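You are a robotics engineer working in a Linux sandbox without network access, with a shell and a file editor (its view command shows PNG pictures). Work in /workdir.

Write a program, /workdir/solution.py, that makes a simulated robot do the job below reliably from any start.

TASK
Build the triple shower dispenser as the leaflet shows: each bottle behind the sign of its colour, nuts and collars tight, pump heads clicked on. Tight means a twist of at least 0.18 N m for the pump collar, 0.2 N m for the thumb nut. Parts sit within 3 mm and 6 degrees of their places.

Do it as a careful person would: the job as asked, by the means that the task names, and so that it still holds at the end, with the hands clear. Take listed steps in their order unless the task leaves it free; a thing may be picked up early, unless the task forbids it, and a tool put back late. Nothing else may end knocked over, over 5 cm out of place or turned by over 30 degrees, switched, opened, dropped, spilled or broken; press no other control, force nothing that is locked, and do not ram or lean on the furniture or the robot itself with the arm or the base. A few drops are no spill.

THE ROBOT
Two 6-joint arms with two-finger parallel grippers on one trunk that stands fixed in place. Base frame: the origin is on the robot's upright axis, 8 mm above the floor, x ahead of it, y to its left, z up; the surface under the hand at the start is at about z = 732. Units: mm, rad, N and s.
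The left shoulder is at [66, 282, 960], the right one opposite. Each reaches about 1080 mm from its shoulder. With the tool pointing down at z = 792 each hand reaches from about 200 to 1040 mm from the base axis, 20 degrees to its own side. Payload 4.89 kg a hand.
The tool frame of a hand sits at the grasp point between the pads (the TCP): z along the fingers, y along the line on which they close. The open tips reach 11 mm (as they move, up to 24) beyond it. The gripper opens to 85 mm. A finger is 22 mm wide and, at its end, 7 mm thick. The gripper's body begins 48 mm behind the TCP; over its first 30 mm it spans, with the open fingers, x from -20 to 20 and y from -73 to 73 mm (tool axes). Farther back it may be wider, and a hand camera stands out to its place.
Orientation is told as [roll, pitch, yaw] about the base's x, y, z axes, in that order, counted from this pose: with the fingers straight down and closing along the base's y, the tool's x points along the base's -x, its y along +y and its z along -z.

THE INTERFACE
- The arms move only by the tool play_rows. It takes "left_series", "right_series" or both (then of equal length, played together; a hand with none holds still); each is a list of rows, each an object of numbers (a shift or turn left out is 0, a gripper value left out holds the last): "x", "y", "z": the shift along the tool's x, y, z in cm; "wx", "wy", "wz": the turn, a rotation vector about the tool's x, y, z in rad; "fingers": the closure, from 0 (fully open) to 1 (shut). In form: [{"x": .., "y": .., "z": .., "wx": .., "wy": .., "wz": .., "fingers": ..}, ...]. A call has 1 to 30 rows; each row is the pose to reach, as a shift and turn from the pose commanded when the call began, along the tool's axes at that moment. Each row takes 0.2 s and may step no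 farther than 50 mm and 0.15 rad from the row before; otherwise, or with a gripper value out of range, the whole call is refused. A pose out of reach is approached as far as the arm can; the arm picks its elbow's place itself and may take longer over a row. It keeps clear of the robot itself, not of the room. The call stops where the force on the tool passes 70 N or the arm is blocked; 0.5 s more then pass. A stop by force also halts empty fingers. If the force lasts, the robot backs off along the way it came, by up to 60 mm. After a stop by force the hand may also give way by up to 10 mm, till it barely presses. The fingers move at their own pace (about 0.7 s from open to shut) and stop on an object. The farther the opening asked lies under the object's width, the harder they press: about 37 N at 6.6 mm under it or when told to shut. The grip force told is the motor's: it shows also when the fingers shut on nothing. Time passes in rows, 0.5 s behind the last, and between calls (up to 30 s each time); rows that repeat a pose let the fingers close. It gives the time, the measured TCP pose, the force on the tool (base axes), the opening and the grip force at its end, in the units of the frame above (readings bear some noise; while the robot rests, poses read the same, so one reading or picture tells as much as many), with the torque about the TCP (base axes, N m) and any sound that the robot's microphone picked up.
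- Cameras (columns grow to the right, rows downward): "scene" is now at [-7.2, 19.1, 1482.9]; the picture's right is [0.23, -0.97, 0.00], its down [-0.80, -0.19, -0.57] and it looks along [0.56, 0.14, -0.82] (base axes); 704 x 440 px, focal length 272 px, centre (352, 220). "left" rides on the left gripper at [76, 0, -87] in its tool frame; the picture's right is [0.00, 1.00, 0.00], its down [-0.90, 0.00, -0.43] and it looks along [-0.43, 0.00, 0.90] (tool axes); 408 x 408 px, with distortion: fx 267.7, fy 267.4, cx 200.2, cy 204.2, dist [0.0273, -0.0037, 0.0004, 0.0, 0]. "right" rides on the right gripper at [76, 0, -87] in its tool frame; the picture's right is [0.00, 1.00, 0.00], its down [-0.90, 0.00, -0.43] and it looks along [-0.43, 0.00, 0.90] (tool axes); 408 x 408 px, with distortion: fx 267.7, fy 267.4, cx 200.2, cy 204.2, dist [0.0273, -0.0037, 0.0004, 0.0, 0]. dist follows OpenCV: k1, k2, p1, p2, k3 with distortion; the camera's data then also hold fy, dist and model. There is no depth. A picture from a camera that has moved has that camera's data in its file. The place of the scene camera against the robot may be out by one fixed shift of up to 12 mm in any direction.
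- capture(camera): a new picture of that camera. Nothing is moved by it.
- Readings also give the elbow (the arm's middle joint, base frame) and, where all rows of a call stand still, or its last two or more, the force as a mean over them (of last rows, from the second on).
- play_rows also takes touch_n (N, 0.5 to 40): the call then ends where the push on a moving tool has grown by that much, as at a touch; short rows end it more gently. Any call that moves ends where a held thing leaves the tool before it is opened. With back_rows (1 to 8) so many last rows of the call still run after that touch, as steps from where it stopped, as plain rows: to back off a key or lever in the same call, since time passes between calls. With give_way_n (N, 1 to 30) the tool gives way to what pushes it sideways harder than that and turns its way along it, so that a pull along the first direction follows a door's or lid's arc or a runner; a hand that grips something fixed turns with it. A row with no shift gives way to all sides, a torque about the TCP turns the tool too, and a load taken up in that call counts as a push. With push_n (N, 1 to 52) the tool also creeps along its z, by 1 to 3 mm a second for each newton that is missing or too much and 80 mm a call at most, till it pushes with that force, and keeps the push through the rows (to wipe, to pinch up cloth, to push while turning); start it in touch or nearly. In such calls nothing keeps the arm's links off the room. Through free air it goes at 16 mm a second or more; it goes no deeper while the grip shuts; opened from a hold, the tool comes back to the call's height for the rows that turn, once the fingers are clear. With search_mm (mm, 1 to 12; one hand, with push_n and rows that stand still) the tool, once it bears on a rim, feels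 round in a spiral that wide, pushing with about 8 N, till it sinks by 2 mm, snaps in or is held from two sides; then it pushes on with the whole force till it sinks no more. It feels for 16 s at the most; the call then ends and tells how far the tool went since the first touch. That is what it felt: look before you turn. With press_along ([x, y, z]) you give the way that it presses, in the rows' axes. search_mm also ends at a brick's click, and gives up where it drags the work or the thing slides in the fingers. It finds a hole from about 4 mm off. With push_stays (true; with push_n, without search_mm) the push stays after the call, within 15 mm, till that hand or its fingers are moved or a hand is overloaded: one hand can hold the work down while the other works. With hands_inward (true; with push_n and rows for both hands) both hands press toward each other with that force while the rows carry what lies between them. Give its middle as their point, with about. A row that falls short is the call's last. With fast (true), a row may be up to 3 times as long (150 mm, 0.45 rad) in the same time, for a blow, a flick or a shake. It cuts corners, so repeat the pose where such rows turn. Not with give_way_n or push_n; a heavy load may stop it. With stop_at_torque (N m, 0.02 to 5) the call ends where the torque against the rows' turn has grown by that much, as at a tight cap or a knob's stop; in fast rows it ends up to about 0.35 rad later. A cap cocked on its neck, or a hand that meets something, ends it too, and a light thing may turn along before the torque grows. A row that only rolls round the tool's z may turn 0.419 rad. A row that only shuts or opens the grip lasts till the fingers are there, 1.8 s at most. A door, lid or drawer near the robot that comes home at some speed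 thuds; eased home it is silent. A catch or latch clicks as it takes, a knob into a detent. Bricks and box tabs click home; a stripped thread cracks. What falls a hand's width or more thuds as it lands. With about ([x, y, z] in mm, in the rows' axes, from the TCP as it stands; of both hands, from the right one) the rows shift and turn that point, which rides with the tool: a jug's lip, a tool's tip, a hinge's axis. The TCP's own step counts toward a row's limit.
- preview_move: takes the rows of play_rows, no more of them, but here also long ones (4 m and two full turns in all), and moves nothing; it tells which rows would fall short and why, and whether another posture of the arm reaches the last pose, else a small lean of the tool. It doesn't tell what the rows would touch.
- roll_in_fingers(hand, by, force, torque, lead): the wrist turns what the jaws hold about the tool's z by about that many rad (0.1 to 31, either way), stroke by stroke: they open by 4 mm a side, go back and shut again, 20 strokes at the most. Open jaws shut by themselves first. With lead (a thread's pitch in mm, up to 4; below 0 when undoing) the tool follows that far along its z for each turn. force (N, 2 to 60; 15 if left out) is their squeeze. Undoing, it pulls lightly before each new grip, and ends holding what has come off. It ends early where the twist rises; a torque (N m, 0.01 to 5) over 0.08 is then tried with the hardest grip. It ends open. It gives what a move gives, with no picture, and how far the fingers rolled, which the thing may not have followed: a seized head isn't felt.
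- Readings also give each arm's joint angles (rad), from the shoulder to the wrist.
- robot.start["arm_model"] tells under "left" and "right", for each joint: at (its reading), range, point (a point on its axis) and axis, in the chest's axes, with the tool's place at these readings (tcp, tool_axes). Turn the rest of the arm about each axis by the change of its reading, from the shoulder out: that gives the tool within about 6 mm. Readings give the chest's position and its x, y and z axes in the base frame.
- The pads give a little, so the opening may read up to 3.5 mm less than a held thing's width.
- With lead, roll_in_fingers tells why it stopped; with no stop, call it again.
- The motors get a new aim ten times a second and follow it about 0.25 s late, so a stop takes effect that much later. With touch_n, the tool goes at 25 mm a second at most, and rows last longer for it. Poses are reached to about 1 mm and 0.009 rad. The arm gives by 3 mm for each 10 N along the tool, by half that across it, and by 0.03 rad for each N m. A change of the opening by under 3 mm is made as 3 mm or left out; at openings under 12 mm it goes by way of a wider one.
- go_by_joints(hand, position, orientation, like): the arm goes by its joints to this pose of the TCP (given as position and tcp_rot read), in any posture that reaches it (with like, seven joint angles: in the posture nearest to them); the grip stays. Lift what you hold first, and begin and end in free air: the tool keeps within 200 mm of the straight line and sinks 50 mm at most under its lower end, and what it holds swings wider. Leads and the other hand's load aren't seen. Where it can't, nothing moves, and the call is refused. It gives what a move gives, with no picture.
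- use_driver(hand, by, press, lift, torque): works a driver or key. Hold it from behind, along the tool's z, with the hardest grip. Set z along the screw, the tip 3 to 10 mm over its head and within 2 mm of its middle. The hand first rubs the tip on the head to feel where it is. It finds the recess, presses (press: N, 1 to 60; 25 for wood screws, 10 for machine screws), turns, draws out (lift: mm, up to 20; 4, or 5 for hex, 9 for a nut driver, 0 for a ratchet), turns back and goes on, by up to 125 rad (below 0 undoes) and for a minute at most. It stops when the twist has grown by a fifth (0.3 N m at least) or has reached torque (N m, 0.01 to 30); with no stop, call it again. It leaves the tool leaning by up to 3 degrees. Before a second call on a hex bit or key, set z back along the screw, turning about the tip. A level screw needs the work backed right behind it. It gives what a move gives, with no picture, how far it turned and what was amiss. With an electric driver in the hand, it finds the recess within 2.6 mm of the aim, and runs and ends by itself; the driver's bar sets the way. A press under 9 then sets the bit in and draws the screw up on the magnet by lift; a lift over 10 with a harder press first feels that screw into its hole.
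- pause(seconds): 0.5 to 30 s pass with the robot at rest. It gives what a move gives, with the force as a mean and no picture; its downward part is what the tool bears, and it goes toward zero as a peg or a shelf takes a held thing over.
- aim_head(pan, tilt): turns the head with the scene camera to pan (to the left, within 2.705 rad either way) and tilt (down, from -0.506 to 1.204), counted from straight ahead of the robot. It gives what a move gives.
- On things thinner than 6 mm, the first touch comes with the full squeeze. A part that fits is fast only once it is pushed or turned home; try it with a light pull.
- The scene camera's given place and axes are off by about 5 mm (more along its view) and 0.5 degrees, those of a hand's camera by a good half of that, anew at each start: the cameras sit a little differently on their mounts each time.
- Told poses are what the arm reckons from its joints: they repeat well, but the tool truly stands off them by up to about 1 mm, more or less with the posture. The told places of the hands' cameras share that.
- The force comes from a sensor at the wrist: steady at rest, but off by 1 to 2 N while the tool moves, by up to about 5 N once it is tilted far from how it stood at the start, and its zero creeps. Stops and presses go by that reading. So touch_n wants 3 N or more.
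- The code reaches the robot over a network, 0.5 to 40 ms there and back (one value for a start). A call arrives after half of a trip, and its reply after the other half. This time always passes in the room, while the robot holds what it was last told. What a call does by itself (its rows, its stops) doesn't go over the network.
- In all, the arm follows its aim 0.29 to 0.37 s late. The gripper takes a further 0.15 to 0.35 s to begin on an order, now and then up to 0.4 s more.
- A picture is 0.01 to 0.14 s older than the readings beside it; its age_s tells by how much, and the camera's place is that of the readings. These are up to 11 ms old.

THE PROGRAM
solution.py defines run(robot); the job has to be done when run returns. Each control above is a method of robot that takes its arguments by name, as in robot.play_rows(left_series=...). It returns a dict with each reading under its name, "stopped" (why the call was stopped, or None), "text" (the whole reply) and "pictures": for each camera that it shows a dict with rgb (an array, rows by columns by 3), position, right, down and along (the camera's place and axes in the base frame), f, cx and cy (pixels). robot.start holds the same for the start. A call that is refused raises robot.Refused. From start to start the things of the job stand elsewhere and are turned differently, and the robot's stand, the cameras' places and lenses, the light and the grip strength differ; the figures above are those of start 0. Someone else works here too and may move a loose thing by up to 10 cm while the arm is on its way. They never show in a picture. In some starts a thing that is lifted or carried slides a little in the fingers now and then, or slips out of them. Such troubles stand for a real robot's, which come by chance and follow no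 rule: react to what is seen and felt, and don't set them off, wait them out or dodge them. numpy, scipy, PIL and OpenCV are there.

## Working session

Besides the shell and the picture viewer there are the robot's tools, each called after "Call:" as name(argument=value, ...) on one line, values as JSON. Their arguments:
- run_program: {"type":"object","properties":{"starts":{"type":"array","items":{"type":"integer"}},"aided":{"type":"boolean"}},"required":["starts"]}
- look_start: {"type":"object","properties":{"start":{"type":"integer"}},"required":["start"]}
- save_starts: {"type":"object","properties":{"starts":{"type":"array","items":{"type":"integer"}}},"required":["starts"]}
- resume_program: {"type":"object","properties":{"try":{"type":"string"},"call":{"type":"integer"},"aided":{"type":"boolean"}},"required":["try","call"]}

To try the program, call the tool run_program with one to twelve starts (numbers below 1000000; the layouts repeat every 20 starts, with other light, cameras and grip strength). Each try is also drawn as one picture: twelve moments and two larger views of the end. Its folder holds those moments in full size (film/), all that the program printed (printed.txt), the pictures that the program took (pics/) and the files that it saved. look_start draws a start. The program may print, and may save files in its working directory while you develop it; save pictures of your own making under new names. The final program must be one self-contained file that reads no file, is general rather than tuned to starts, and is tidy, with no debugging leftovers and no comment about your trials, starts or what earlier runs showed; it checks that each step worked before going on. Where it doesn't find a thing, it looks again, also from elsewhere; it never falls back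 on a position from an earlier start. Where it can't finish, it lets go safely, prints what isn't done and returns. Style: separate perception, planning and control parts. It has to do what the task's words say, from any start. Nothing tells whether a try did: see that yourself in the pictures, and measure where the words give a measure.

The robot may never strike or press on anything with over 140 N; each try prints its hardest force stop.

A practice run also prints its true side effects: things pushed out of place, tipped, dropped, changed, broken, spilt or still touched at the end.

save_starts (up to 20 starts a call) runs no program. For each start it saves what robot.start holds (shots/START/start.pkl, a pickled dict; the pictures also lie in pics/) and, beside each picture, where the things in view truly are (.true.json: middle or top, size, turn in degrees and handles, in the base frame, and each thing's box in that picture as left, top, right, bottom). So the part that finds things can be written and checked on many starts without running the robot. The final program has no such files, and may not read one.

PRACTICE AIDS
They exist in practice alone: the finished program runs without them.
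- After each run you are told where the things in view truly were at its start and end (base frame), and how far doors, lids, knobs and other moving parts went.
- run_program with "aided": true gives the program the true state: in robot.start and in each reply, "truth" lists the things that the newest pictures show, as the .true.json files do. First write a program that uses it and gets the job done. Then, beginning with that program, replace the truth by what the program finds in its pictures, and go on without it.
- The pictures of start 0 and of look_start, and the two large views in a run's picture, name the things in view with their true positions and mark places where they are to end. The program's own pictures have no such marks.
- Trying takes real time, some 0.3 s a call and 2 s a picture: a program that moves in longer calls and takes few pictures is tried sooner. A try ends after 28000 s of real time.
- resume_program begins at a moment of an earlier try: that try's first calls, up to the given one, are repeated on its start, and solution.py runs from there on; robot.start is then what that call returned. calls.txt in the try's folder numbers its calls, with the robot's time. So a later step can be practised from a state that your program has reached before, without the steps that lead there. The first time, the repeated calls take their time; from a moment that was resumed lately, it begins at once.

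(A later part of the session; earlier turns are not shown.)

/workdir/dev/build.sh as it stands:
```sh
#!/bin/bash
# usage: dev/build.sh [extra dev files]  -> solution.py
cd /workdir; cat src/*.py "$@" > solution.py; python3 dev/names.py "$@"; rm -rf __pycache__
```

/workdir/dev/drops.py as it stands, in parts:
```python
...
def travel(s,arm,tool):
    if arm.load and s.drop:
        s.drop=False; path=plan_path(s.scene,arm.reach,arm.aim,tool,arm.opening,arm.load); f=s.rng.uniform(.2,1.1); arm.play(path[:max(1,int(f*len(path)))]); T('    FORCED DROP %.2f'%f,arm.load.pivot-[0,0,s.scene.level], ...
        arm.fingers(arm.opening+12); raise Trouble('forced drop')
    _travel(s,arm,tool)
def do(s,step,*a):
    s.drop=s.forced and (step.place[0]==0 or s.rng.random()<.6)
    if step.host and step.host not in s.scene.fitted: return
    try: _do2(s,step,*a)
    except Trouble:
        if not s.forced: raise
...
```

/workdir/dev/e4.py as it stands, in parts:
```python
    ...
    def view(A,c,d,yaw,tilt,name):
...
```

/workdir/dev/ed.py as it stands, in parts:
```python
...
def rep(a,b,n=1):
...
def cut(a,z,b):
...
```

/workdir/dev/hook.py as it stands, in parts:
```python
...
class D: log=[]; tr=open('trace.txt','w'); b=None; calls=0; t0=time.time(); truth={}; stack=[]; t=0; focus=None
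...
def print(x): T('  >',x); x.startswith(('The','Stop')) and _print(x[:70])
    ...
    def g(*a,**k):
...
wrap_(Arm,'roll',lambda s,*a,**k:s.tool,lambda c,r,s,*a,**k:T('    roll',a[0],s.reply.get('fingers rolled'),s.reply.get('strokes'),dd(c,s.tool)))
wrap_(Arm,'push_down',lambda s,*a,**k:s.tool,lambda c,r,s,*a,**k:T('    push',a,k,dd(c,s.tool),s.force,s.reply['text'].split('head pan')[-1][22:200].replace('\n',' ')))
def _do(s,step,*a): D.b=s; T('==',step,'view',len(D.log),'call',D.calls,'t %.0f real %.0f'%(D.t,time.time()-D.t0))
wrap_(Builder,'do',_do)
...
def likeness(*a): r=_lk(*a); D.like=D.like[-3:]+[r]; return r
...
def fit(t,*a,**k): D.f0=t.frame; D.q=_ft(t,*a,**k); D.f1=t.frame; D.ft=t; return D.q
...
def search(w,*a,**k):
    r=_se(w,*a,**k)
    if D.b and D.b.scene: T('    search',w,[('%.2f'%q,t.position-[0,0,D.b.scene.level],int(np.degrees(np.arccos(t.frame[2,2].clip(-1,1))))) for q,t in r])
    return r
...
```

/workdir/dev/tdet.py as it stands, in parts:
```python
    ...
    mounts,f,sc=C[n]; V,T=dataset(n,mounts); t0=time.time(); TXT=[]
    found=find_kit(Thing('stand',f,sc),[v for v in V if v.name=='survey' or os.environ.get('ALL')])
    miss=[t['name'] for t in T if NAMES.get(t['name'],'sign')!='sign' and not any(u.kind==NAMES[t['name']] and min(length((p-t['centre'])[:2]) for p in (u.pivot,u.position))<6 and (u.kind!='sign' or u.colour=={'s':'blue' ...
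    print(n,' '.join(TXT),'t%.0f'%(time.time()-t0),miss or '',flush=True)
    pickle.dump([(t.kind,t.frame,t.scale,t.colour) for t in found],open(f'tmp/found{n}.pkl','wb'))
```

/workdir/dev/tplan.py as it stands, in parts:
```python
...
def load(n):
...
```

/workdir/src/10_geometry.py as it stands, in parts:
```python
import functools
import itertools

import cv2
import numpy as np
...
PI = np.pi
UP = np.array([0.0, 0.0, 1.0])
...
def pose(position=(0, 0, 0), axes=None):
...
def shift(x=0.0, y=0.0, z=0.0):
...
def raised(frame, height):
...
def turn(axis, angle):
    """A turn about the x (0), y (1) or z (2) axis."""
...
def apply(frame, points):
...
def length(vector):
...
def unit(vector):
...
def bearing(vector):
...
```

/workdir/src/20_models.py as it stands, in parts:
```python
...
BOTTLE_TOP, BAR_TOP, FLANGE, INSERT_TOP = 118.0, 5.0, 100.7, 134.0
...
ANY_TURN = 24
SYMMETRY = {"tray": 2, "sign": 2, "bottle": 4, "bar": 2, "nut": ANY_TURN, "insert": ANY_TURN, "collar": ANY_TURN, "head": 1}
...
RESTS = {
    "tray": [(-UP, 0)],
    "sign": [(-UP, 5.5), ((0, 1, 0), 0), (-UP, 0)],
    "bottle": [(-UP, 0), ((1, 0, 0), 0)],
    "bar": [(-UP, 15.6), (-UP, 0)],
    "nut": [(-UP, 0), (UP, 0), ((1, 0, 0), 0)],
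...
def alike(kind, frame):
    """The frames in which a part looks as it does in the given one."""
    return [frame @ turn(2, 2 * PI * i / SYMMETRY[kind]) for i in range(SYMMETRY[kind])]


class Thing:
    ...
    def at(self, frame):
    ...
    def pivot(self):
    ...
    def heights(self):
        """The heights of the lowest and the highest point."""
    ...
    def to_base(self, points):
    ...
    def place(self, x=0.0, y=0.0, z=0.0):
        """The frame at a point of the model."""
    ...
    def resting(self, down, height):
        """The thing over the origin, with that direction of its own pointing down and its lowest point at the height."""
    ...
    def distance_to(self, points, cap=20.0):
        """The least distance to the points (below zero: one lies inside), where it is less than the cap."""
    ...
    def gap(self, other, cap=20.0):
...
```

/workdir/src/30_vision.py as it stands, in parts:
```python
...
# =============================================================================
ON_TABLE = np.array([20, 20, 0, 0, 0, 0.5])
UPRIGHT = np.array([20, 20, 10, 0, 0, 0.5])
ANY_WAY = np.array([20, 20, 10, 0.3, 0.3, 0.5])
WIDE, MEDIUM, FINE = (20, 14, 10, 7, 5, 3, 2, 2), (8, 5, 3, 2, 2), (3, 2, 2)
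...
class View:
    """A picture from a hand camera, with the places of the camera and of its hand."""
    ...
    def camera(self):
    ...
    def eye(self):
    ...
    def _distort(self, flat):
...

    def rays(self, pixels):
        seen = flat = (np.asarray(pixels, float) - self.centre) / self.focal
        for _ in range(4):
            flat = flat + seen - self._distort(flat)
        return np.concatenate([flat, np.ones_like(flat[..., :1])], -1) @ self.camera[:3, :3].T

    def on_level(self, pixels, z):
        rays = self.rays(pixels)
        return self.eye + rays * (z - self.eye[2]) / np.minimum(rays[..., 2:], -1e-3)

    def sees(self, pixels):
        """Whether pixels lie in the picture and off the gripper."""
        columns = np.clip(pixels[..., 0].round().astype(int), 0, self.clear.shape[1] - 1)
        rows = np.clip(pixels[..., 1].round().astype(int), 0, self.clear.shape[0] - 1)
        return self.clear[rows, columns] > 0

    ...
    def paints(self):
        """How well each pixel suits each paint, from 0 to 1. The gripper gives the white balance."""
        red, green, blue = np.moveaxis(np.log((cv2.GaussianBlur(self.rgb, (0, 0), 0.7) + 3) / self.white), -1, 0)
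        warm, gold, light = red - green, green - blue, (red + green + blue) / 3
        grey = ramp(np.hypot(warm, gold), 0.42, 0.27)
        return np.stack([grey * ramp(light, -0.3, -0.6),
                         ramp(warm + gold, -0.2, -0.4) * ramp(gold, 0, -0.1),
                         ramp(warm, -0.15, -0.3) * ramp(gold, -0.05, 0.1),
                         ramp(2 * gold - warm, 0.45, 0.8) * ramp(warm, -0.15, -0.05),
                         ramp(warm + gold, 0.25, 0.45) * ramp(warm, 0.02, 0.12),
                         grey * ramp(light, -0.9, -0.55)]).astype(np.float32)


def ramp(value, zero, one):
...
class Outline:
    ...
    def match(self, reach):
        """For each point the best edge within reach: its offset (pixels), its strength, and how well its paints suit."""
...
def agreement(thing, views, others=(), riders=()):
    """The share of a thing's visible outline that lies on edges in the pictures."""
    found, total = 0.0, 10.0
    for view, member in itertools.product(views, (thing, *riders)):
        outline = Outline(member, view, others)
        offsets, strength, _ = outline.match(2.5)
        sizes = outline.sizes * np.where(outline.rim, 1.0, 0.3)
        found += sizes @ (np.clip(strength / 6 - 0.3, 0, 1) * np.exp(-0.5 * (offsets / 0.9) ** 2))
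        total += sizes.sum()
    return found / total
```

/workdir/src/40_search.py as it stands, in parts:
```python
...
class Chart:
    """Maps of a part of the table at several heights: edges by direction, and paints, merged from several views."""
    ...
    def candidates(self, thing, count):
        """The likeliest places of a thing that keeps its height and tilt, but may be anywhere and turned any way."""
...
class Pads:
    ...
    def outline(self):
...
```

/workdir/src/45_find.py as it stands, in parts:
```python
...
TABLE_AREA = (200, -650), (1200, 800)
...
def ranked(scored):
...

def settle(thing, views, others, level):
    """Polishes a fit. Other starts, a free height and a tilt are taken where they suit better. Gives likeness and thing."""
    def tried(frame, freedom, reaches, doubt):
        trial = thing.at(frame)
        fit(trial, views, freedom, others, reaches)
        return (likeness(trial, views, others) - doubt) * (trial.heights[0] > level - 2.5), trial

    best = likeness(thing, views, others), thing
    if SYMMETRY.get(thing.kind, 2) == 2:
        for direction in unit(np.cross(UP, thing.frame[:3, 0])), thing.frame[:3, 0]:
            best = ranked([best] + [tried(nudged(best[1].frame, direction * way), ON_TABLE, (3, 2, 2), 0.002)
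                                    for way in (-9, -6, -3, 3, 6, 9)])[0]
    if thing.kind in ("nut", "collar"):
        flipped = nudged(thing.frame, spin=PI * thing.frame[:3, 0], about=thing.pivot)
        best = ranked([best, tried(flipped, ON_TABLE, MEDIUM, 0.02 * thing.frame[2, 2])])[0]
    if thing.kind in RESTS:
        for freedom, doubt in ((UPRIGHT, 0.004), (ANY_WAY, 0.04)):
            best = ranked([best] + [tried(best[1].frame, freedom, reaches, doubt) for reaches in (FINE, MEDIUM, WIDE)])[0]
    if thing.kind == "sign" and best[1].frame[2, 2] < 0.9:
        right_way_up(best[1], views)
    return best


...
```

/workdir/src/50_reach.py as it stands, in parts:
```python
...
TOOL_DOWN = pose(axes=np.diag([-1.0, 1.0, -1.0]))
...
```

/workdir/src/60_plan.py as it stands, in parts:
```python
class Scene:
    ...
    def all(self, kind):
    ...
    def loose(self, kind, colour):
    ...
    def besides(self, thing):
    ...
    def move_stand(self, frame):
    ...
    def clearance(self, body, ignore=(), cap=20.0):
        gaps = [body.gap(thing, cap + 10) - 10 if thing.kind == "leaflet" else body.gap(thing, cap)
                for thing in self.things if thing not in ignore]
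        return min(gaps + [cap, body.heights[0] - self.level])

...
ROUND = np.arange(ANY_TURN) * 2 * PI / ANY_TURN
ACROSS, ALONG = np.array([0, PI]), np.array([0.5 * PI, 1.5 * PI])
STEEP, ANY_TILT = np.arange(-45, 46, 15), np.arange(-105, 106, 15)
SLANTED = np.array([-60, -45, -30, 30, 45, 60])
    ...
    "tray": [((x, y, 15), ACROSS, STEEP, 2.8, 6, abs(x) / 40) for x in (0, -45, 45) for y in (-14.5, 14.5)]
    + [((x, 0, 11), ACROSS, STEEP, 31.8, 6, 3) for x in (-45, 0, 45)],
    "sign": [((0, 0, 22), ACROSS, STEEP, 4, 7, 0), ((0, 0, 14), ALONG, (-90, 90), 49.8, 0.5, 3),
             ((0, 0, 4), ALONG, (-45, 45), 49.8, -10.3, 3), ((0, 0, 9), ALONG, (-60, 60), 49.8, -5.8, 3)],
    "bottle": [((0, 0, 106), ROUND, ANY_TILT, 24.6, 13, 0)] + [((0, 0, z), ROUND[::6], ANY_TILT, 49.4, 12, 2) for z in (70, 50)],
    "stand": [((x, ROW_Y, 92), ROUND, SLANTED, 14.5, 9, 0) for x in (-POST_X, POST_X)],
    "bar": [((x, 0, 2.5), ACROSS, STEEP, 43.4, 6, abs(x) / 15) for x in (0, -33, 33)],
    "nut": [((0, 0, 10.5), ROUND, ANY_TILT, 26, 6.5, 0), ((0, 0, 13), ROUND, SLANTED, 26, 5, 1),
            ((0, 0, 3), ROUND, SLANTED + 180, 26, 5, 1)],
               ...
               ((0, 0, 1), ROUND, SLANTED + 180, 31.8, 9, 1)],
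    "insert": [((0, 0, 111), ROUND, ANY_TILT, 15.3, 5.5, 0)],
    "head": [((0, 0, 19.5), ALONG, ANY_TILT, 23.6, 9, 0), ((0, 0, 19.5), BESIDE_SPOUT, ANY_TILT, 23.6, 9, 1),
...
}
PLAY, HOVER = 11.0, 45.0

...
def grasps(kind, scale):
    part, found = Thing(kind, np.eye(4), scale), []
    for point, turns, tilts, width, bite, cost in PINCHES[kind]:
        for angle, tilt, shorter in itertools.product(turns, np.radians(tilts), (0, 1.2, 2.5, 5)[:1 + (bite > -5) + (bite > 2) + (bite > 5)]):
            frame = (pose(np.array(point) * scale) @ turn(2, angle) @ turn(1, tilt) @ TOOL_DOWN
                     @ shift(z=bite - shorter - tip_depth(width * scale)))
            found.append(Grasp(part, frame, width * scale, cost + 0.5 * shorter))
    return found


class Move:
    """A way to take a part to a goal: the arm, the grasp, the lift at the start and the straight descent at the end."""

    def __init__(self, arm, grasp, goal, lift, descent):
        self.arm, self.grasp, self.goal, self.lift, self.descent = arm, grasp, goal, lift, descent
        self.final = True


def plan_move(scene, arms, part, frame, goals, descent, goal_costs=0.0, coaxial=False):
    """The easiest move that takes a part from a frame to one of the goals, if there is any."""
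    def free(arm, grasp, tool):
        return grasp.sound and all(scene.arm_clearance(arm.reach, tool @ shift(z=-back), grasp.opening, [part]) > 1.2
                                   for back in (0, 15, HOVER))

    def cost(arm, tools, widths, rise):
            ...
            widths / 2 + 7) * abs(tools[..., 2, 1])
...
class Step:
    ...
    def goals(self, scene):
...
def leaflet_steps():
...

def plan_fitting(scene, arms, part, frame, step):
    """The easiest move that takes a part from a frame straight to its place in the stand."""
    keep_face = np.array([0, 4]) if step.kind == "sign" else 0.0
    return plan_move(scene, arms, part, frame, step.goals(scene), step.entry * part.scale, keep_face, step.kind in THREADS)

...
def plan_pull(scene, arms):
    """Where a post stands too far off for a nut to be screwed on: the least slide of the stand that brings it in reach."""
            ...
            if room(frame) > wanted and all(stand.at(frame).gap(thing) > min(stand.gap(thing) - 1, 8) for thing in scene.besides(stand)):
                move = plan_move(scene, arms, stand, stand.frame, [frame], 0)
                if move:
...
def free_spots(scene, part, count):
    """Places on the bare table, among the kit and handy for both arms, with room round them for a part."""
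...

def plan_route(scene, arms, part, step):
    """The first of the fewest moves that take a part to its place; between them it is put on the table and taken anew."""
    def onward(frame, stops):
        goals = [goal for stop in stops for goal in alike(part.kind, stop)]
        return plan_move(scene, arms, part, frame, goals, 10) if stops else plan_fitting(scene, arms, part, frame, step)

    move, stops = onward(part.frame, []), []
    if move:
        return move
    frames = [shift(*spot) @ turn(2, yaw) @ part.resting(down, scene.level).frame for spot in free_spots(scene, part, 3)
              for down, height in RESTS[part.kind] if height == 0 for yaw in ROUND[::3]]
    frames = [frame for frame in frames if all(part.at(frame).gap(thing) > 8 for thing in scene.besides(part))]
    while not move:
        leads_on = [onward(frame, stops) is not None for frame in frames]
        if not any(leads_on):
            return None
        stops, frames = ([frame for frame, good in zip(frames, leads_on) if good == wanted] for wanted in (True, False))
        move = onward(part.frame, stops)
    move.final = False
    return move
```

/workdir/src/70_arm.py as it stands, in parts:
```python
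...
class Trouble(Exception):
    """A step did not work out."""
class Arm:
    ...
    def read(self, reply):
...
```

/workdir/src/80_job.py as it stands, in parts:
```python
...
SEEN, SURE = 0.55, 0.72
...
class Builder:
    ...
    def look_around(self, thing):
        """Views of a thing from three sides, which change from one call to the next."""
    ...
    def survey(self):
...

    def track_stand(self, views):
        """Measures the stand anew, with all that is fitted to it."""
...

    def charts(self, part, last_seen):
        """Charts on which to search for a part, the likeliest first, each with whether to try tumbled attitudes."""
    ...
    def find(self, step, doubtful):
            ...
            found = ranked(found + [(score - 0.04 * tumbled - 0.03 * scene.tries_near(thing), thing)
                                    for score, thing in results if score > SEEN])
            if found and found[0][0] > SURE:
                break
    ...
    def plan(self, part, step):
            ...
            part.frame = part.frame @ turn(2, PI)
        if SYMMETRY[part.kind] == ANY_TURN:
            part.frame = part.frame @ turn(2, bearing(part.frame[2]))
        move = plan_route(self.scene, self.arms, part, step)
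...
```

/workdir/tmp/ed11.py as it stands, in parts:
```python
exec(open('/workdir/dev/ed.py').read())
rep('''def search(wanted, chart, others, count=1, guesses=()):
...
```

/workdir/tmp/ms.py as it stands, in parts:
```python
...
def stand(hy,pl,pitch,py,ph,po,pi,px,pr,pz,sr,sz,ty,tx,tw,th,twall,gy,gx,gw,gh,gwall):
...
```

```bash
cd /workdir && python3 - <<'E'
exec(open('/workdir/dev/ed.py').read())
rep('''        offsets, strength, _ = outline.match(2.5)
        sizes = outline.sizes * np.where(outline.rim, 1.0, 0.3)
        found += sizes @ (np.clip(strength / 6 - 0.3, 0, 1) * np.exp(-0.5 * (offsets / 0.9) ** 2))
''','''        offsets, strength, _ = outline.match(2.5)
        sizes, spread = outline.sizes * np.where(outline.rim, 1.0, 0.3), np.hypot(0.8, 0.4 * view.focal[0] / outline.depth)
        found += sizes @ (np.clip(strength / 6 - 0.3, 0, 1) * np.exp(-0.5 * (offsets / spread) ** 2))
''')
rep("ramp(2 * gold - warm, 0.45, 0.8)","ramp(2 * gold - warm, 0.4, 0.7)")
cut("    def on_level(self, pixels, z):","    def sees(","")
cut("    def rays(self, pixels):","    def sees(","")
cut("    def track_stand(self, views):","    def charts(",'''    def track_stand(self, views, guesses=()):
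        """Measures the stand anew, with all that is fitted to it."""
        def tried(frame, freedom, reaches):
            scene.move_stand(frame)
            return fit(scene.stand, views, freedom, scene.things, reaches, riders=scene.fitted.values()), scene.stand.frame

        scene, before = self.scene, self.scene.stand.frame
        places = [tried(before, NEARBY, reaches) for reaches in (FINE, WIDE[2:])]
        score, frame = ranked(places + [tried(guess, ON_TABLE, MEDIUM) for guess in guesses])[0]
        scene.move_stand(frame if score > SEEN - 0.1 else before)
        if score <= SEEN - 0.1:
            raise Trouble("the stand is not where it was")

    def locate_stand(self):
        """Measures a stand that may have been shifted; it is searched for if it is far off."""
        try:
            self.track_stand(self.look_around(self.scene.stand))
        except Trouble:
            chart = Chart(sum(self.survey(), []), self.scene.level, *TABLE_AREA, 4.0)
            self.track_stand(chart.views, [frame @ turn(2, angle) for _, frame in chart.candidates(self.scene.stand, 3)
                                           for angle in ACROSS])

''')
rep("ON_TABLE = np.array([20, 20, 0, 0, 0, 0.5])\n","NEARBY = np.array([3, 3, 0, 0, 0, 0.03])\nON_TABLE = np.array([20, 20, 0, 0, 0, 0.5])\n")
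rep('''for score, thing in results if score > SEEN])
''','''for score, thing in results if score > SEEN and (
                                        chart.cell < 3 or all(thing.gap(other) > 0 for _, other in found))])
''')
rep('''        return (likeness(trial, views, others) - doubt) * (trial.heights[0] > level - 2.5), trial
''','''        return (likeness(trial, views, others) - doubt) * plausibility(trial, others, level), trial
''')
rep("    best = likeness(thing, views, others), thing\n","    best = likeness(thing, views, others) * plausibility(thing, others, level), thing\n")
rep('''def settle(thing, views, others, level):''','''def plausibility(thing, others, level):
    """Less than 1 where a thing would be sunk in the table, or would hover or lean with nothing to bear it."""
    height = thing.heights[0] - level
    rests = [(unit(np.array(down)), rise) for down, rise in RESTS.get(thing.kind, [(-UP, 0)])]
    at_rest = any(-frame[2, :3] @ down > 0.998 - 0.008 * (abs(down[2]) < 0.99 and thing.kind != "sign") and abs(height - rise) < 2.5
                  for down, rise in rests for frame in alike(thing.kind, thing.frame))
    return (height > -2.5) * (1.0 if at_rest or any(thing.gap(other) < 4 for other in others) else 0.85)


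def settle(thing, views, others, level):''')
rep('''    return [frame @ turn(2, 2 * PI * i / SYMMETRY[kind]) for i in range(SYMMETRY[kind])]''','''    return [frame @ turn(2, angle) for angle in np.linspace(0, 2 * PI, SYMMETRY.get(kind, 1), endpoint=False)]''')
rep('''((0, 0, 9), ALONG, (-60, 60), 49.8, -5.8, 3)],''','''((0, 0, 9), ALONG, (-60, 60), 49.8, -5.8, 3),
             ((0, 0, 6), ACROSS, STEEP + 180, 4, 7, 4), ((19, 0, 14), (0,), STEEP + 90, 4, 7, 4),
             ((-19, 0, 14), (0,), STEEP - 90, 4, 7, 4), ((0, 0, 14), ALONG, range(0, 360, 15), 49.8, 0.5, 5)]
    + [((x, 0, 14), ON_END, range(0, 360, 15), 28, 0.5, 4) for x in (0, -18, 18)],''')
rep('''    "insert": [((0, 0, 111), ROUND, ANY_TILT, 15.3, 5.5, 0)],''','''    "insert": [((0, 0, 111), ROUND, (-15, 0, 15), 15.3, 5.5, 0), ((0, 0, 129), ROUND, ANY_TILT, 7.9, 6, 2),
               ((0, 0, 101.7), ROUND, ANY_TILT, 24.1, 5.5, 4), ((0, 0, 87), ROUND, (-90, 90), 14, 5.5, 3)],''')
rep("ACROSS, ALONG = np.array([0, PI]), np.array([0.5 * PI, 1.5 * PI])\n","ACROSS, ALONG, ON_END = np.array([0, PI]), np.array([0.5 * PI, 1.5 * PI]), None\n")
rep('''        for angle, tilt, shorter in itertools.product(turns, np.radians(tilts), (0, 1.2, 2.5, 5)[:1 + (bite > -5) + (bite > 2) + (bite > 5)]):
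            frame = (pose(np.array(point) * scale) @ turn(2, angle) @ turn(1, tilt) @ TOOL_DOWN''','''        attitudes = [turn(0, angle) for angle in ALONG] if turns is ON_END else [turn(2, angle) for angle in turns]
        for attitude, tilt, shorter in itertools.product(attitudes, np.radians(tilts), (0, 1.2, 2.5, 5)[:2 + (bite > 2) + (bite > 5)]):
            frame = (pose(np.array(point) * scale) @ attitude @ turn(1, tilt) @ TOOL_DOWN''')
rep("def plan_move(scene, arms, part, frame, goals, descent, goal_costs=0.0, coaxial=False):","def plan_move(scene, arms, part, frame, goals, descent, margin, goal_costs=0.0, coaxial=False):")
rep("grasp.opening, [part]) > 1.2\n","grasp.opening, [part]) > margin\n")
rep("plan_move(scene, arms, stand, stand.frame, [frame], 0)","plan_move(scene, arms, stand, stand.frame, [frame], 0, MARGIN)")
rep("PLAY, HOVER = 11.0, 45.0","PLAY, HOVER, MARGIN = 11.0, 45.0, 1.2")
rep("def plan_fitting(scene, arms, part, frame, step):","def plan_fitting(scene, arms, part, frame, step, margin=MARGIN):")
rep("step.entry * part.scale, keep_face,","step.entry * part.scale, margin, keep_face,")
rep("return min(gaps + [cap, body.heights[0] - self.level])","return min(gaps + [cap, body.heights[0] - self.level + 1])")
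cut("def plan_route(scene, arms, part, step):",None,'''def plan_route(scene, arms, part, step):
    """The first of the fewest moves that take a part to its place; between them it is put on the table and taken anew.

    A part from which no such moves lead on is put on a free spot just as it lies, and comes to rest by itself.
    """
    def onward(frame, stops, margin=MARGIN):
        if not stops:
            return plan_fitting(scene, arms, part, frame, step, margin)
        move = plan_move(scene, arms, part, frame, [goal for stop in stops for goal in alike(part.kind, stop)], 10, margin)
        return move and move._replace(final=False)

    def put_down(downs):
        frames = [shift(*spot) @ turn(2, yaw) @ part.resting(down, scene.level).frame
                  for spot in spots for down in downs for yaw in ROUND[::3]]
        return [frame for frame in frames if all(part.at(frame).gap(thing) > 8 for thing in scene.besides(part))]

    move, stops = onward(part.frame, []), []
    if move:
        return move
    spots = free_spots(scene, part, 3)
    frames = put_down([down for down, height in RESTS[part.kind] if height == 0])
    while not move:
        leads_on = [onward(frame, stops) is not None for frame in frames]
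        stops, frames = ([frame for frame, good in zip(frames, leads_on) if good == wanted] for wanted in (True, False))
        stops = [stop for stop in stops if all(abs(stop - frame)[:3, :3].max() > 0.2 for frame in alike(part.kind, part.frame))
                 or length(stop[:3, 3] - part.position) > 20]
        if not stops:
            break
        move = onward(part.frame, stops)
    for stops, margin in itertools.product((put_down([-part.frame[2, :3]]), []), (MARGIN, -2.0)):
        move = move or onward(part.frame, stops, margin)
    return move


''')
cut("class Move:","def plan_move(",'''class Move(NamedTuple):
    """A way to take a part to a goal, with the straight lift at its start and the straight descent at its end."""
    arm: object
    grasp: Grasp
    goal: np.ndarray
    lift: float
    descent: float
    final: bool = True


''')
rep("import itertools\n","import itertools\nfrom typing import NamedTuple\n")
E
cat >> dev/lib.py <<'E'
def _rays(self, pixels):
    seen = flat = (np.asarray(pixels, float) - self.centre) / self.focal
    for _ in range(4): flat = flat + seen - self._distort(flat)
    return np.concatenate([flat, np.ones_like(flat[..., :1])], -1) @ self.camera[:3, :3].T
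View.rays=_rays
View.on_level=lambda s,p,z: s.eye+s.rays(p)*(z-s.eye[2])/np.minimum(s.rays(p)[...,2:],-1e-3)
E
cat > dev/tdrop.py <<'E'
import sys; args=sys.argv[1:]; sys.argv=['x']
exec(open('/workdir/dev/tplan.py').read())
def drop(sc,p,xy,rng):
    com={'insert':(0,0,92),'head':(0,-3,15),'bottle':(0,0,48)}.get(p.kind,p.shape.middle); r=p.shape.radius*1.5+5
    near=[t for t in sc.besides(p) if t.distance_to(np.array([(*xy,sc.level+h) for h in (5,50,100)]),r+1)<r]
    def height(R,z):
        t=p.at(pose(axes=R)); t.frame=shift(*(np.r_[xy,0]-t.to_base(com)))@t.frame; lo=sc.level-t.heights[0]
        hit=lambda z:z<lo or any(t.at(raised(t.frame,z)).gap(o,3)<0 for o in near)
        if hit(z): return 1e9,None
        for s in (3,1,.3):
            while not hit(z-s): z-=s
        return z,raised(t.frame,z)
    R=Rotation.random(random_state=rng).as_matrix(); z,f=height(R,sc.level+280)
    if f is None: return None
    for k in range(260):
        R2=Rotation.from_rotvec(np.r_[rng.normal(size=2)*(.3 if k<120 else .1 if k<200 else .03),0]).as_matrix()@R; z2,f2=height(R2,z-.05)
        if z2<z: R,z,f=R2,z2,f2
    return f
tl=lambda t:np.degrees(np.arccos(-t[2,2].clip(-1,1))); res={}; BAD=[]
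for n in eval(args[0]):
  sc,arms=load(n)
  r=plan_pull(sc,arms)
  if r: sc.move_stand(r.goal)
  for si,st in enumerate(leaflet_steps()):
    p=sc.loose(st.kind,st.colour)[0]; rng=np.random.default_rng(100*n+si+int(os.environ.get('SEED',0)))
    if st.kind in args[1].split(','):
        a,b=p.pivot[:2],st.goals(sc)[0][:2,3]; xy=a+(b-a)*max(0,rng.uniform(-.3,.8))+rng.normal(size=2)*(20 if st.kind in('sign','bar','tray') else 45)
        fn=f'/workdir/tmp/drop_{n}_{si}_{os.environ.get("SEED",0)}.pkl'
        if not os.path.exists(fn): pickle.dump(drop(sc,p,xy,rng),open(fn,'wb'))
        f=pickle.load(open(fn,'rb'))
        if f is not None and p.at(f).heights[0]<sc.level+25:
            p.frame=f; t0=time.time(); o='up%.0f h%.0f on %s:'%(np.degrees(np.arccos(f[2,2].clip(-1,1))),p.heights[0]-sc.level,[t.kind for t in sc.besides(p) if p.gap(t)<8])
            for k in range(5):
                m=plan_route(sc,arms,p,st)
                if not m: k=9; break
                o+=' w%.0f %.0f>%.0f |'%(m.grasp.width,tl(p.frame@m.grasp.frame),tl(m.goal@m.grasp.frame)); p.frame=m.goal
                if m.final: break
                if plausibility(p,[],sc.level)<1:
                    d=min([d for d,h in RESTS[p.kind] if h==0],key=lambda d:min(g[2,:3]@unit(np.array(d)) for g in alike(p.kind,p.frame))); p.frame=shift(*p.pivot[:2])@turn(2,rng.uniform(0,7))@p.resting(d,sc.level).frame
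            res.setdefault(st.kind,[]).append(k+1)
            if k>3: print(n,si,st.kind,o,'t%.0f'%(time.time()-t0),flush=True)
    p.frame=st.goals(sc)[0]; sc.fitted[st]=p
print({k:dict(zip(*[x.tolist() for x in np.unique(v,return_counts=True)])) for k,v in res.items()})
E
sed -i "s/found=find_kit(Thing('stand',f,sc),/found=find_kit(Thing('stand',f,sc),find_leaflet(Thing('stand',f,sc),V),/; s/print(n,' '.join(TXT),/print(n,' '.join(x for x in TXT if os.environ.get('V') or '(' in x or x[:2]!='bo' and min(map(int,(x.split()+['0'])[1].split(',')))<62),/" dev/tdet.py
dev/build.sh; (python3 dev/tdet.py 0 1 2 3 4 5 6 7 8 9 > tmp/a.txt & python3 dev/tdet.py 10 11 12 13 14 15 16 17 18 19 > tmp/b.txt; wait; cat tmp/a.txt tmp/b.txt | tr '\n' '|')
```

```text
unused: []
unused methods: []
0 tr 60 t32 |1  t31 |2  t37 |3  t34 |4  t33 |5 he 81(179),76(25),74(20) t35 |6  t32 |7  t34 |8  t38 |9  t35 |10  t34 |11  t34 |12 tr 60 t31 |13  t35 |14  t34 |15  t32 |16  t36 |17  t37 |18 ho 52 t31 |19  t35 |
```

```bash
cd /workdir && K=tray,sign,bottle,bar,nut,insert,collar,head; (timeout 570 python3 dev/tdrop.py 'range(0,6)' $K > tmp/a.txt 2>&1 & timeout 570 python3 dev/tdrop.py 'range(6,12)' $K > tmp/b.txt 2>&1; wait; cat tmp/a.txt tmp/b.txt | tr -d "'" | cut -c1-130 | tail -50)
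```

```text
0 7 bar up60 h4 on [stand, trestle]: t2
1 7 bar up177 h0 on [stand, trestle]: t0
6 11 insert up93 h0 on [stand, rack]: t20
7 0 tray up88 h0 on []: t1
7 7 bar up175 h0 on [trestle]: t0
9 1 sign up93 h5 on [stand, tray]: t8
10 0 tray up88 h0 on []: t1
```

```bash
cd /workdir && python3 - <<'E'
exec(open('/workdir/dev/ed.py').read())
rep('''    "tray": [(-UP, 0)],''','''    "tray": [(-UP, 0), ((0, 1, -0.045), 0), (UP, 0)],''')
rep('''    A part from which no such moves lead on is put on a free spot just as it lies, and comes to rest by itself.''','''    Where no such moves lead on, it is let go on a free spot, tipped toward upright if may be, to come to rest by itself.''')
rep('''    def put_down(downs):
        frames = [shift(*spot) @ turn(2, yaw) @ part.resting(down, scene.level).frame''','''    def put_down(downs, height=0.0):
        frames = [shift(*spot) @ turn(2, yaw) @ part.resting(down, scene.level + height).frame''')
rep('''    for stops, margin in itertools.product((put_down([-part.frame[2, :3]]), []), (MARGIN, -2.0)):
''','''    down = -part.frame[2, :3]
    tipped = [Rotation.from_rotvec(axis).apply(down) for axis in np.vstack([np.eye(3)[:2], -np.eye(3)[:2]])]
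    tipped = [other for other in tipped if other[2] < down[2] - 0.3]
    for margin, stops in itertools.product((MARGIN, -2.0), (put_down(tipped, 10), put_down([down]))):
''')
rep('''        if SYMMETRY[part.kind] == ANY_TURN:
            part.frame = part.frame @ turn(2, bearing''','''        if part.kind == "bar" and part.frame[2, 2] < 0:
            part.frame = part.place(z=BAR_TOP) @ turn(0, PI)
        if SYMMETRY[part.kind] == ANY_TURN:
            part.frame = part.frame @ turn(2, bearing''')
rep('''for x in (0, -33, 33)],''','''for x in (0, -33, 33)]
    + [((x, y, 2.5), ON_END, (0, 180), 5, 6, 4) for x in (-33, 33) for y in (-14, 14)],''')
rep('''31.8, 6, 3) for x in (-45, 0, 45)],''','''31.8, 6, 3) for x in (-45, 0, 45)]
    + [((x, 0, 10), turns, (0, 180), width, 2, 3) for x in (-45, 0, 45) for turns, width in ((ACROSS, 31), (ON_END, 20))],''')
s=open('/workdir/dev/tdrop.py').read()
s=s.replace("            for k in range(5):","            if p.kind=='bar' and f[2,2]<0: p.frame=p.place(z=BAR_TOP)@turn(0,PI)\n            if SYMMETRY[p.kind]==ANY_TURN: p.frame=p.frame@turn(2,bearing(p.frame[2]))\n            for k in range(5):")
open('/workdir/dev/tdrop.py','w').write(s)
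s=open('/workdir/dev/drops.py').read()
s=s.replace("f=s.rng.uniform(.2,1.1)","f=s.rng.uniform(0,.6)").replace("    if step.host and step.host not in s.scene.fitted: return\n","    if step.host and step.host not in s.scene.fitted: return\n    if step.kind=='head' and not any(k.kind=='insert' and k.place[0]==step.place[0] for k in s.scene.fitted): return\n")
open('/workdir/dev/drops.py','w').write(s)
s=open('/workdir/dev/hook.py').read()
s=s.replace(""",s.reply['text'].split('head pan')[-1][22:200].replace('\\n',' ')""","").replace("for q,t in r])","for q,t in r[:1]])")
open('/workdir/dev/hook.py','w').write(s)
E
dev/build.sh dev/hook.py dev/drops.py; K=tray,sign,bottle,bar,nut,insert,collar,head; nohup python3 dev/tdrop.py 'range(0,10)' $K > tmp/a.txt 2>&1 & 
cd /workdir; K=tray,sign,bottle,bar,nut,insert,collar,head; nohup python3 dev/tdrop.py 'range(10,20)' $K > tmp/b.txt 2>&1 &
sleep 100; cat /workdir/tmp/a.txt /workdir/tmp/b.txt
```

```text
(no output)
```

Call:
run_program(starts=[9,10,14,15,5,6], aided=true)

```text
start 9: the program ran to its end; ended at 635 s after 379 calls; force stops 0; side effects: none; picture: runs/027_start9/film.png
truly, at the start (base frame, mm): dispenser stand middle [774.0, 84.0, 806.0], turned 94.0 degrees; drip tray middle [925.0, 161.0, 757.0], turned 91.0 degrees; square bottle middle [827.0, 416.0, 803.0], turned -108.0 degrees; shampoo sign middle [740.0, 379.0, 766.0], turned -98.0 degrees; pump insert middle [858.0, -128.0, 819.0], turned -77.0 degrees; square bottle middle [954.0, 398.0, 803.0], turned -94.0 degrees; conditioner sign middle [758.0, 506.0, 766.0], turned -98.0 degrees; pump insert middle [870.0, -178.0, 819.0], turned -77.0 degrees; square bottle middle [815.0, 299.0, 803.0], turned -110.0 degrees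; body wash sign middle [749.0, 443.0, 766.0], turned -98.0 degrees; pump insert middle [882.0, -229.0, 819.0], turned -77.0 degrees; locking bar middle [605.0, 159.0, 765.0], turned -91.0 degrees; pump collar middle [783.0, -123.0, 756.0], turned 94.0 degrees; pump head middle [692.0, -160.0, 769.0], turned -97.0 degrees; pump collar middle [788.0, -188.0, 756.0], turned 85.0 degrees; pump head middle [674.0, -218.0, 769.0], turned -142.0 degrees
truly, at the end (base frame, mm): dispenser stand middle [772.0, 84.0, 806.0], turned 94.0 degrees; drip tray middle [797.0, 85.0, 766.0], turned -86.0 degrees; square bottle middle [745.0, 20.0, 812.0], turned -176.0 degrees; shampoo sign middle [835.0, 26.0, 770.0], turned 94.0 degrees; square bottle middle [954.0, 398.0, 803.0], turned -94.0 degrees; conditioner sign middle [830.0, 88.0, 770.0], turned 94.0 degrees; square bottle middle [815.0, 299.0, 803.0], turned -110.0 degrees; body wash sign middle [827.0, 149.0, 770.0], turned 94.0 degrees; pump insert middle [882.0, -229.0, 819.0], turned -77.0 degrees; locking bar middle [605.0, 159.0, 765.0], turned -91.0 degrees; pump collar middle [783.0, -123.0, 756.0], turned 94.0 degrees; pump head middle [692.0, -160.0, 769.0], turned -97.0 degrees; pump collar middle [788.0, -188.0, 756.0], turned 85.0 degrees; pump head middle [674.0, -218.0, 769.0], turned -142.0 degrees; pump collar middle [761.0, -294.0, 756.0], turned 82.0 degrees; pump head middle [680.0, -266.0, 769.0], turned -97.0 degrees
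 RuntimeWarning: invalid value encountered in cast
  rows = np.clip(pixels[..., 1].round().astype(int), 0, self.clear.shape[0] - 1)
solution.py:429: RuntimeWarning: overflow encountered in multiply
  r2 = np.minimum(x * x + y * y, 2.0)
solution.py:431: RuntimeWarning: overflow encountered in multiply
  return np.stack([x * radial + 2 * p1 * x * y + p2 * (r2 + 2 * x * x),
solution.py:431: RuntimeWarning: invalid value encountered in multiply
  return np.stack([x * radial + 2 * p1 * x * y + p2 * (r2 + 2 * x * x),
solution.py:432: RuntimeWarning: overflow encountered in multiply
  y * radial + p1 * (r2 + 2 * y * y) + 2 * p2 * x * y], -1)
solution.py:44: RuntimeWarning: overflow encountered in matmul
  return pose(-frame[:3, :3].T @ frame[:3, 3], frame[:3, :3].T)
solution.py:479: RuntimeWarning: invalid value encountered in multiply
  front_a, front_b = (sight * shape.normal_a).sum(1) > 0, (sight * shape.normal_b).sum(1) > 0
  return umr_sum(a, axis, dtype, out, keepdims, initial, where)
solution.py:1027: RuntimeWarning: overflow encountered in matmul
  thing.frame = change @ thing.frame
solution.py:48: RuntimeWarning: invalid value encountered in matmul
  return np.asarray(points, float) @ frame[:3, :3].T + frame[:3, 3]
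solution.py:48: RuntimeWarning: invalid value encountered in add
  return np.asarray(points, float) @ frame[:3, :3].T + frame[:3, 3]
solution.py:44: RuntimeWarning: invalid value encountered in matmul
  return pose(-frame[:3, :3].T @ frame[:3, 3], frame[:3, :3].T)
solution.py:1025: RuntimeWarning: invalid value encountered in matmul
  change = frame @ inverse(self.stand.frame)
solution.py:1027: RuntimeWarning: invalid value encountered in matmul
  thing.frame = change @ thing.frame
 for _, frame in chart.candidates(self.scene.stand, 3)
                                                                          ~~~~~~~~~~~~~~~~^^^^^^^^^^^^^^^^^^^^^
  File "solution.py", line 646, in candidates
    points, normals, insides, solid = self.probes(thing)
                                      ~~~~~~~~~~~^^^^^^^
  File "solution.py", line 639, in probes
    index = index[np.searchsorted(edges, (np.arange(count) * 0.618 % 1) * edges[-1])]
                                                                          ~~~~~^^^^
IndexError: index -1 is out of bounds for axis 0 with size 0

start 10: the program ran to its end; ended at 553 s after 342 calls; force stops 0; side effects: none; picture: runs/027_start10/film.png
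truly, at the start (base frame, mm): dispenser stand middle [538.0, 69.0, 794.0], turned 76.0 degrees; drip tray middle [471.0, 344.0, 743.0], turned -84.0 degrees; square bottle middle [663.0, 327.0, 791.0], turned -88.0 degrees; shampoo sign middle [323.0, 269.0, 753.0], turned -116.0 degrees; pump insert middle [644.0, -154.0, 808.0], turned -105.0 degrees; square bottle middle [602.0, 425.0, 791.0], turned -77.0 degrees; conditioner sign middle [382.0, 387.0, 753.0], turned -116.0 degrees; pump insert middle [631.0, -206.0, 808.0], turned -105.0 degrees; square bottle middle [572.0, 300.0, 791.0], turned -97.0 degrees; body wash sign middle [353.0, 328.0, 753.0], turned -116.0 degrees; pump insert middle [617.0, -257.0, 808.0], turned -105.0 degrees; locking bar middle [363.0, 49.0, 749.0], turned -75.0 degrees; pump collar middle [469.0, -128.0, 742.0], turned 96.0 degrees; pump head middle [446.0, -196.0, 756.0], turned 17.0 degrees; pump collar middle [535.0, -172.0, 742.0], turned 96.0 degrees; pump head middle [442.0, -257.0, 756.0], turned -73.0 degrees
truly, at the end (base frame, mm): dispenser stand middle [538.0, 69.0, 794.0], turned 76.0 degrees; drip tray middle [563.0, 63.0, 753.0], turned 77.0 degrees; square bottle middle [492.0, 14.0, 801.0], turned -104.0 degrees; shampoo sign middle [582.0, -8.0, 757.0], turned 76.0 degrees; pump insert middle [644.0, -154.0, 808.0], turned -105.0 degrees; square bottle middle [507.0, 77.0, 801.0], turned -103.0 degrees; conditioner sign middle [597.0, 55.0, 757.0], turned 76.0 degrees; pump insert middle [631.0, -206.0, 808.0], turned -105.0 degrees; square bottle middle [572.0, 300.0, 791.0], turned -97.0 degrees; body wash sign middle [612.0, 117.0, 757.0], turned 76.0 degrees; pump insert middle [617.0, -257.0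, 808.0], turned -105.0 degrees; locking bar middle [363.0, 49.0, 749.0], turned -75.0 degrees; pump collar middle [469.0, -128.0, 742.0], turned 96.0 degrees; pump head middle [446.0, -196.0, 756.0], turned 17.0 degrees; pump collar middle [535.0, -172.0, 742.0], turned 96.0 degrees; pump head middle [442.0, -257.0, 756.0], turned -73.0 degrees
 for _, frame in chart.candidates(self.scene.stand, 3)
                                                                          ~~~~~~~~~~~~~~~~^^^^^^^^^^^^^^^^^^^^^
  File "solution.py", line 646, in candidates
    points, normals, insides, solid = self.probes(thing)
                                      ~~~~~~~~~~~^^^^^^^
  File "solution.py", line 639, in probes
    index = index[np.searchsorted(edges, (np.arange(count) * 0.618 % 1) * edges[-1])]
                                                                          ~~~~~^^^^
IndexError: index -1 is out of bounds for axis 0 with size 0

start 14: the simulator could not run this start; take another

start 15: the program ran to its end; ended at 994 s after 584 calls; force stops 0; side effects: none; picture: runs/027_start15/film.png
truly, at the start (base frame, mm): dispenser stand middle [502.0, 57.0, 790.0], turned -74.0 degrees; drip tray middle [725.0, 335.0, 742.0], turned -107.0 degrees; square bottle middle [553.0, 390.0, 787.0], turned -90.0 degrees; pump insert middle [562.0, -203.0, 803.0], turned -62.0 degrees; square bottle middle [474.0, 391.0, 787.0], turned -105.0 degrees; conditioner sign middle [370.0, 440.0, 751.0], turned -74.0 degrees; pump insert middle [587.0, -248.0, 803.0], turned -62.0 degrees; square bottle middle [534.0, 324.0, 787.0], turned -92.0 degrees; body wash sign middle [388.0, 379.0, 751.0], turned -74.0 degrees; pump insert middle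 [611.0, -293.0, 803.0], turned -62.0 degrees; locking bar middle [319.0, 79.0, 750.0], turned -86.0 degrees; pump collar middle [478.0, -129.0, 741.0], turned 108.0 degrees; pump head middle [406.0, -204.0, 753.0], turned 151.0 degrees; pump collar middle [472.0, -233.0, 741.0], turned -169.0 degrees; pump head middle [390.0, -280.0, 754.0], turned -93.0 degrees; pump collar middle [486.0, -287.0, 741.0], turned 94.0 degrees
truly, at the end (base frame, mm): dispenser stand middle [502.0, 57.0, 790.0], turned -74.0 degrees; drip tray middle [479.0, 50.0, 751.0], turned 106.0 degrees; square bottle middle [553.0, 390.0, 787.0], turned -90.0 degrees; shampoo sign middle [430.0, 100.0, 755.0], turned -74.0 degrees; pump insert middle [562.0, -203.0, 803.0], turned -62.0 degrees; square bottle middle [474.0, 391.0, 787.0], turned -105.0 degrees; conditioner sign middle [447.0, 41.0, 755.0], turned 106.0 degrees; pump insert middle [587.0, -248.0, 803.0], turned -62.0 degrees; square bottle middle [534.0, 324.0, 787.0], turned -92.0 degrees; body wash sign middle [464.0, -18.0, 755.0], turned 105.0 degrees; pump insert middle [611.0, -293.0, 803.0], turned -62.0 degrees; locking bar middle [319.0, 79.0, 750.0], turned -86.0 degrees; pump collar middle [478.0, -129.0, 741.0], turned 108.0 degrees; pump head middle [406.0, -204.0, 753.0], turned 151.0 degrees; pump collar middle [472.0, -233.0, 741.0], turned -169.0 degrees; pump head middle [390.0, -280.0, 754.0], turned -93.0 degrees
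 for _, frame in chart.candidates(self.scene.stand, 3)
                                                                          ~~~~~~~~~~~~~~~~^^^^^^^^^^^^^^^^^^^^^
  File "solution.py", line 646, in candidates
    points, normals, insides, solid = self.probes(thing)
                                      ~~~~~~~~~~~^^^^^^^
  File "solution.py", line 639, in probes
    index = index[np.searchsorted(edges, (np.arange(count) * 0.618 % 1) * edges[-1])]
                                                                          ~~~~~^^^^
IndexError: index -1 is out of bounds for axis 0 with size 0

start 5: the program ran to its end; ended at 582 s after 348 calls; force stops 0; side effects: none; picture: runs/027_start5/film.png
truly, at the start (base frame, mm): dispenser stand middle [533.0, -72.0, 805.0], turned -5.0 degrees; drip tray middle [455.0, 164.0, 749.0], turned 93.0 degrees; square bottle middle [627.0, 297.0, 802.0], turned -123.0 degrees; shampoo sign middle [376.0, 251.0, 760.0], turned -61.0 degrees; pump insert middle [638.0, -231.0, 820.0], turned -92.0 degrees; square bottle middle [535.0, 429.0, 802.0], turned -85.0 degrees; conditioner sign middle [306.0, 379.0, 760.0], turned -61.0 degrees; pump insert middle [636.0, -290.0, 820.0], turned -92.0 degrees; square bottle middle [591.0, 98.0, 802.0], turned -101.0 degrees; body wash sign middle [341.0, 315.0, 760.0], turned -61.0 degrees; pump insert middle [635.0, -349.0, 820.0], turned -92.0 degrees; locking bar middle [330.0, 15.0, 754.0], turned -97.0 degrees; pump collar middle [552.0, -255.0, 747.0], turned 108.0 degrees; pump head middle [459.0, -159.0, 751.0], turned -85.0 degrees; pump collar middle [516.0, -196.0, 747.0], turned 89.0 degrees; pump head middle [390.0, -282.0, 754.0], turned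 -90.0 degrees
truly, at the end (base frame, mm): dispenser stand middle [533.0, -72.0, 805.0], turned -5.0 degrees; drip tray middle [531.0, -100.0, 760.0], turned 175.0 degrees; square bottle middle [467.0, -29.0, 812.0], turned 175.0 degrees; shampoo sign middle [457.0, -131.0, 764.0], turned -5.0 degrees; pump insert middle [638.0, -231.0, 820.0], turned -92.0 degrees; square bottle middle [536.0, -35.0, 812.0], turned -94.0 degrees; conditioner sign middle [527.0, -139.0, 764.0], turned -5.0 degrees; pump insert middle [636.0, -290.0, 820.0], turned -92.0 degrees; square bottle middle [591.0, 98.0, 802.0], turned -101.0 degrees; body wash sign middle [598.0, -145.0, 764.0], turned -5.0 degrees; pump insert middle [635.0, -349.0, 820.0], turned -92.0 degrees; locking bar middle [330.0, 15.0, 754.0], turned -97.0 degrees; pump collar middle [552.0, -255.0, 747.0], turned 108.0 degrees; pump head middle [459.0, -159.0, 751.0], turned -85.0 degrees; pump collar middle [516.0, -196.0, 747.0], turned 89.0 degrees; pump head middle [390.0, -282.0, 754.0], turned -90.0 degrees
 for _, frame in chart.candidates(self.scene.stand, 3)
                                                                          ~~~~~~~~~~~~~~~~^^^^^^^^^^^^^^^^^^^^^
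  File "solution.py", line 646, in candidates
    points, normals, insides, solid = self.probes(thing)
                                      ~~~~~~~~~~~^^^^^^^
  File "solution.py", line 639, in probes
    index = index[np.searchsorted(edges, (np.arange(count) * 0.618 % 1) * edges[-1])]
                                                                          ~~~~~^^^^
IndexError: index -1 is out of bounds for axis 0 with size 0

start 6: the program ran to its end; ended at 541 s after 332 calls; force stops 0; side effects: none; picture: runs/027_start6/film.png
truly, at the start (base frame, mm): dispenser stand middle [530.0, 32.0, 798.0], turned -98.0 degrees; drip tray middle [400.0, 257.0, 747.0], turned 88.0 degrees; square bottle middle [534.0, 307.0, 795.0], turned 58.0 degrees; shampoo sign middle [292.0, 215.0, 757.0], turned -108.0 degrees; pump insert middle [566.0, -172.0, 811.0], turned -81.0 degrees; square bottle middle [577.0, 402.0, 795.0], turned -62.0 degrees; conditioner sign middle [334.0, 342.0, 757.0], turned -108.0 degrees; pump insert middle [575.0, -225.0, 811.0], turned -81.0 degrees; square bottle middle [521.0, 228.0, 795.0], turned -82.0 degrees; body wash sign middle [313.0, 278.0, 757.0], turned -108.0 degrees; pump insert middle [584.0, -278.0, 811.0], turned -81.0 degrees; locking bar middle [368.0, -21.0, 754.0], turned -90.0 degrees; pump collar middle [450.0, -185.0, 745.0], turned -27.0 degrees; pump head middle [354.0, -204.0, 758.0], turned -46.0 degrees; pump collar middle [469.0, -240.0, 745.0], turned 84.0 degrees; pump head middle [359.0, -268.0, 758.0], turned -89.0 degrees
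truly, at the end (base frame, mm): dispenser stand middle [529.0, 33.0, 798.0], turned -99.0 degrees; drip tray middle [504.0, 36.0, 757.0], turned 81.0 degrees; square bottle middle [572.0, 91.0, 805.0], turned -9.0 degrees; shampoo sign middle [479.0, 106.0, 760.0], turned -99.0 degrees; pump insert middle [566.0, -172.0, 811.0], turned -81.0 degrees; square bottle middle [561.0, 29.0, 805.0], turned -99.0 degrees; conditioner sign middle [469.0, 42.0, 760.0], turned -99.0 degrees; pump insert middle [575.0, -225.0, 811.0], turned -81.0 degrees; square bottle middle [521.0, 228.0, 795.0], turned -82.0 degrees; body wash sign middle [459.0, -22.0, 760.0], turned -98.0 degrees; pump insert middle [584.0, -278.0, 811.0], turned -81.0 degrees; locking bar middle [368.0, -21.0, 754.0], turned -90.0 degrees; pump collar middle [450.0, -185.0, 745.0], turned -27.0 degrees; pump head middle [354.0, -204.0, 758.0], turned -46.0 degrees; pump collar middle [469.0, -240.0, 745.0], turned 84.0 degrees; pump head middle [359.0, -268.0, 758.0], turned -89.0 degrees
 for _, frame in chart.candidates(self.scene.stand, 3)
                                                                          ~~~~~~~~~~~~~~~~^^^^^^^^^^^^^^^^^^^^^
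  File "solution.py", line 646, in candidates
    points, normals, insides, solid = self.probes(thing)
                                      ~~~~~~~~~~~^^^^^^^
  File "solution.py", line 639, in probes
    index = index[np.searchsorted(edges, (np.arange(count) * 0.618 % 1) * edges[-1])]
                                                                          ~~~~~^^^^
IndexError: index -1 is out of bounds for axis 0 with size 0
```

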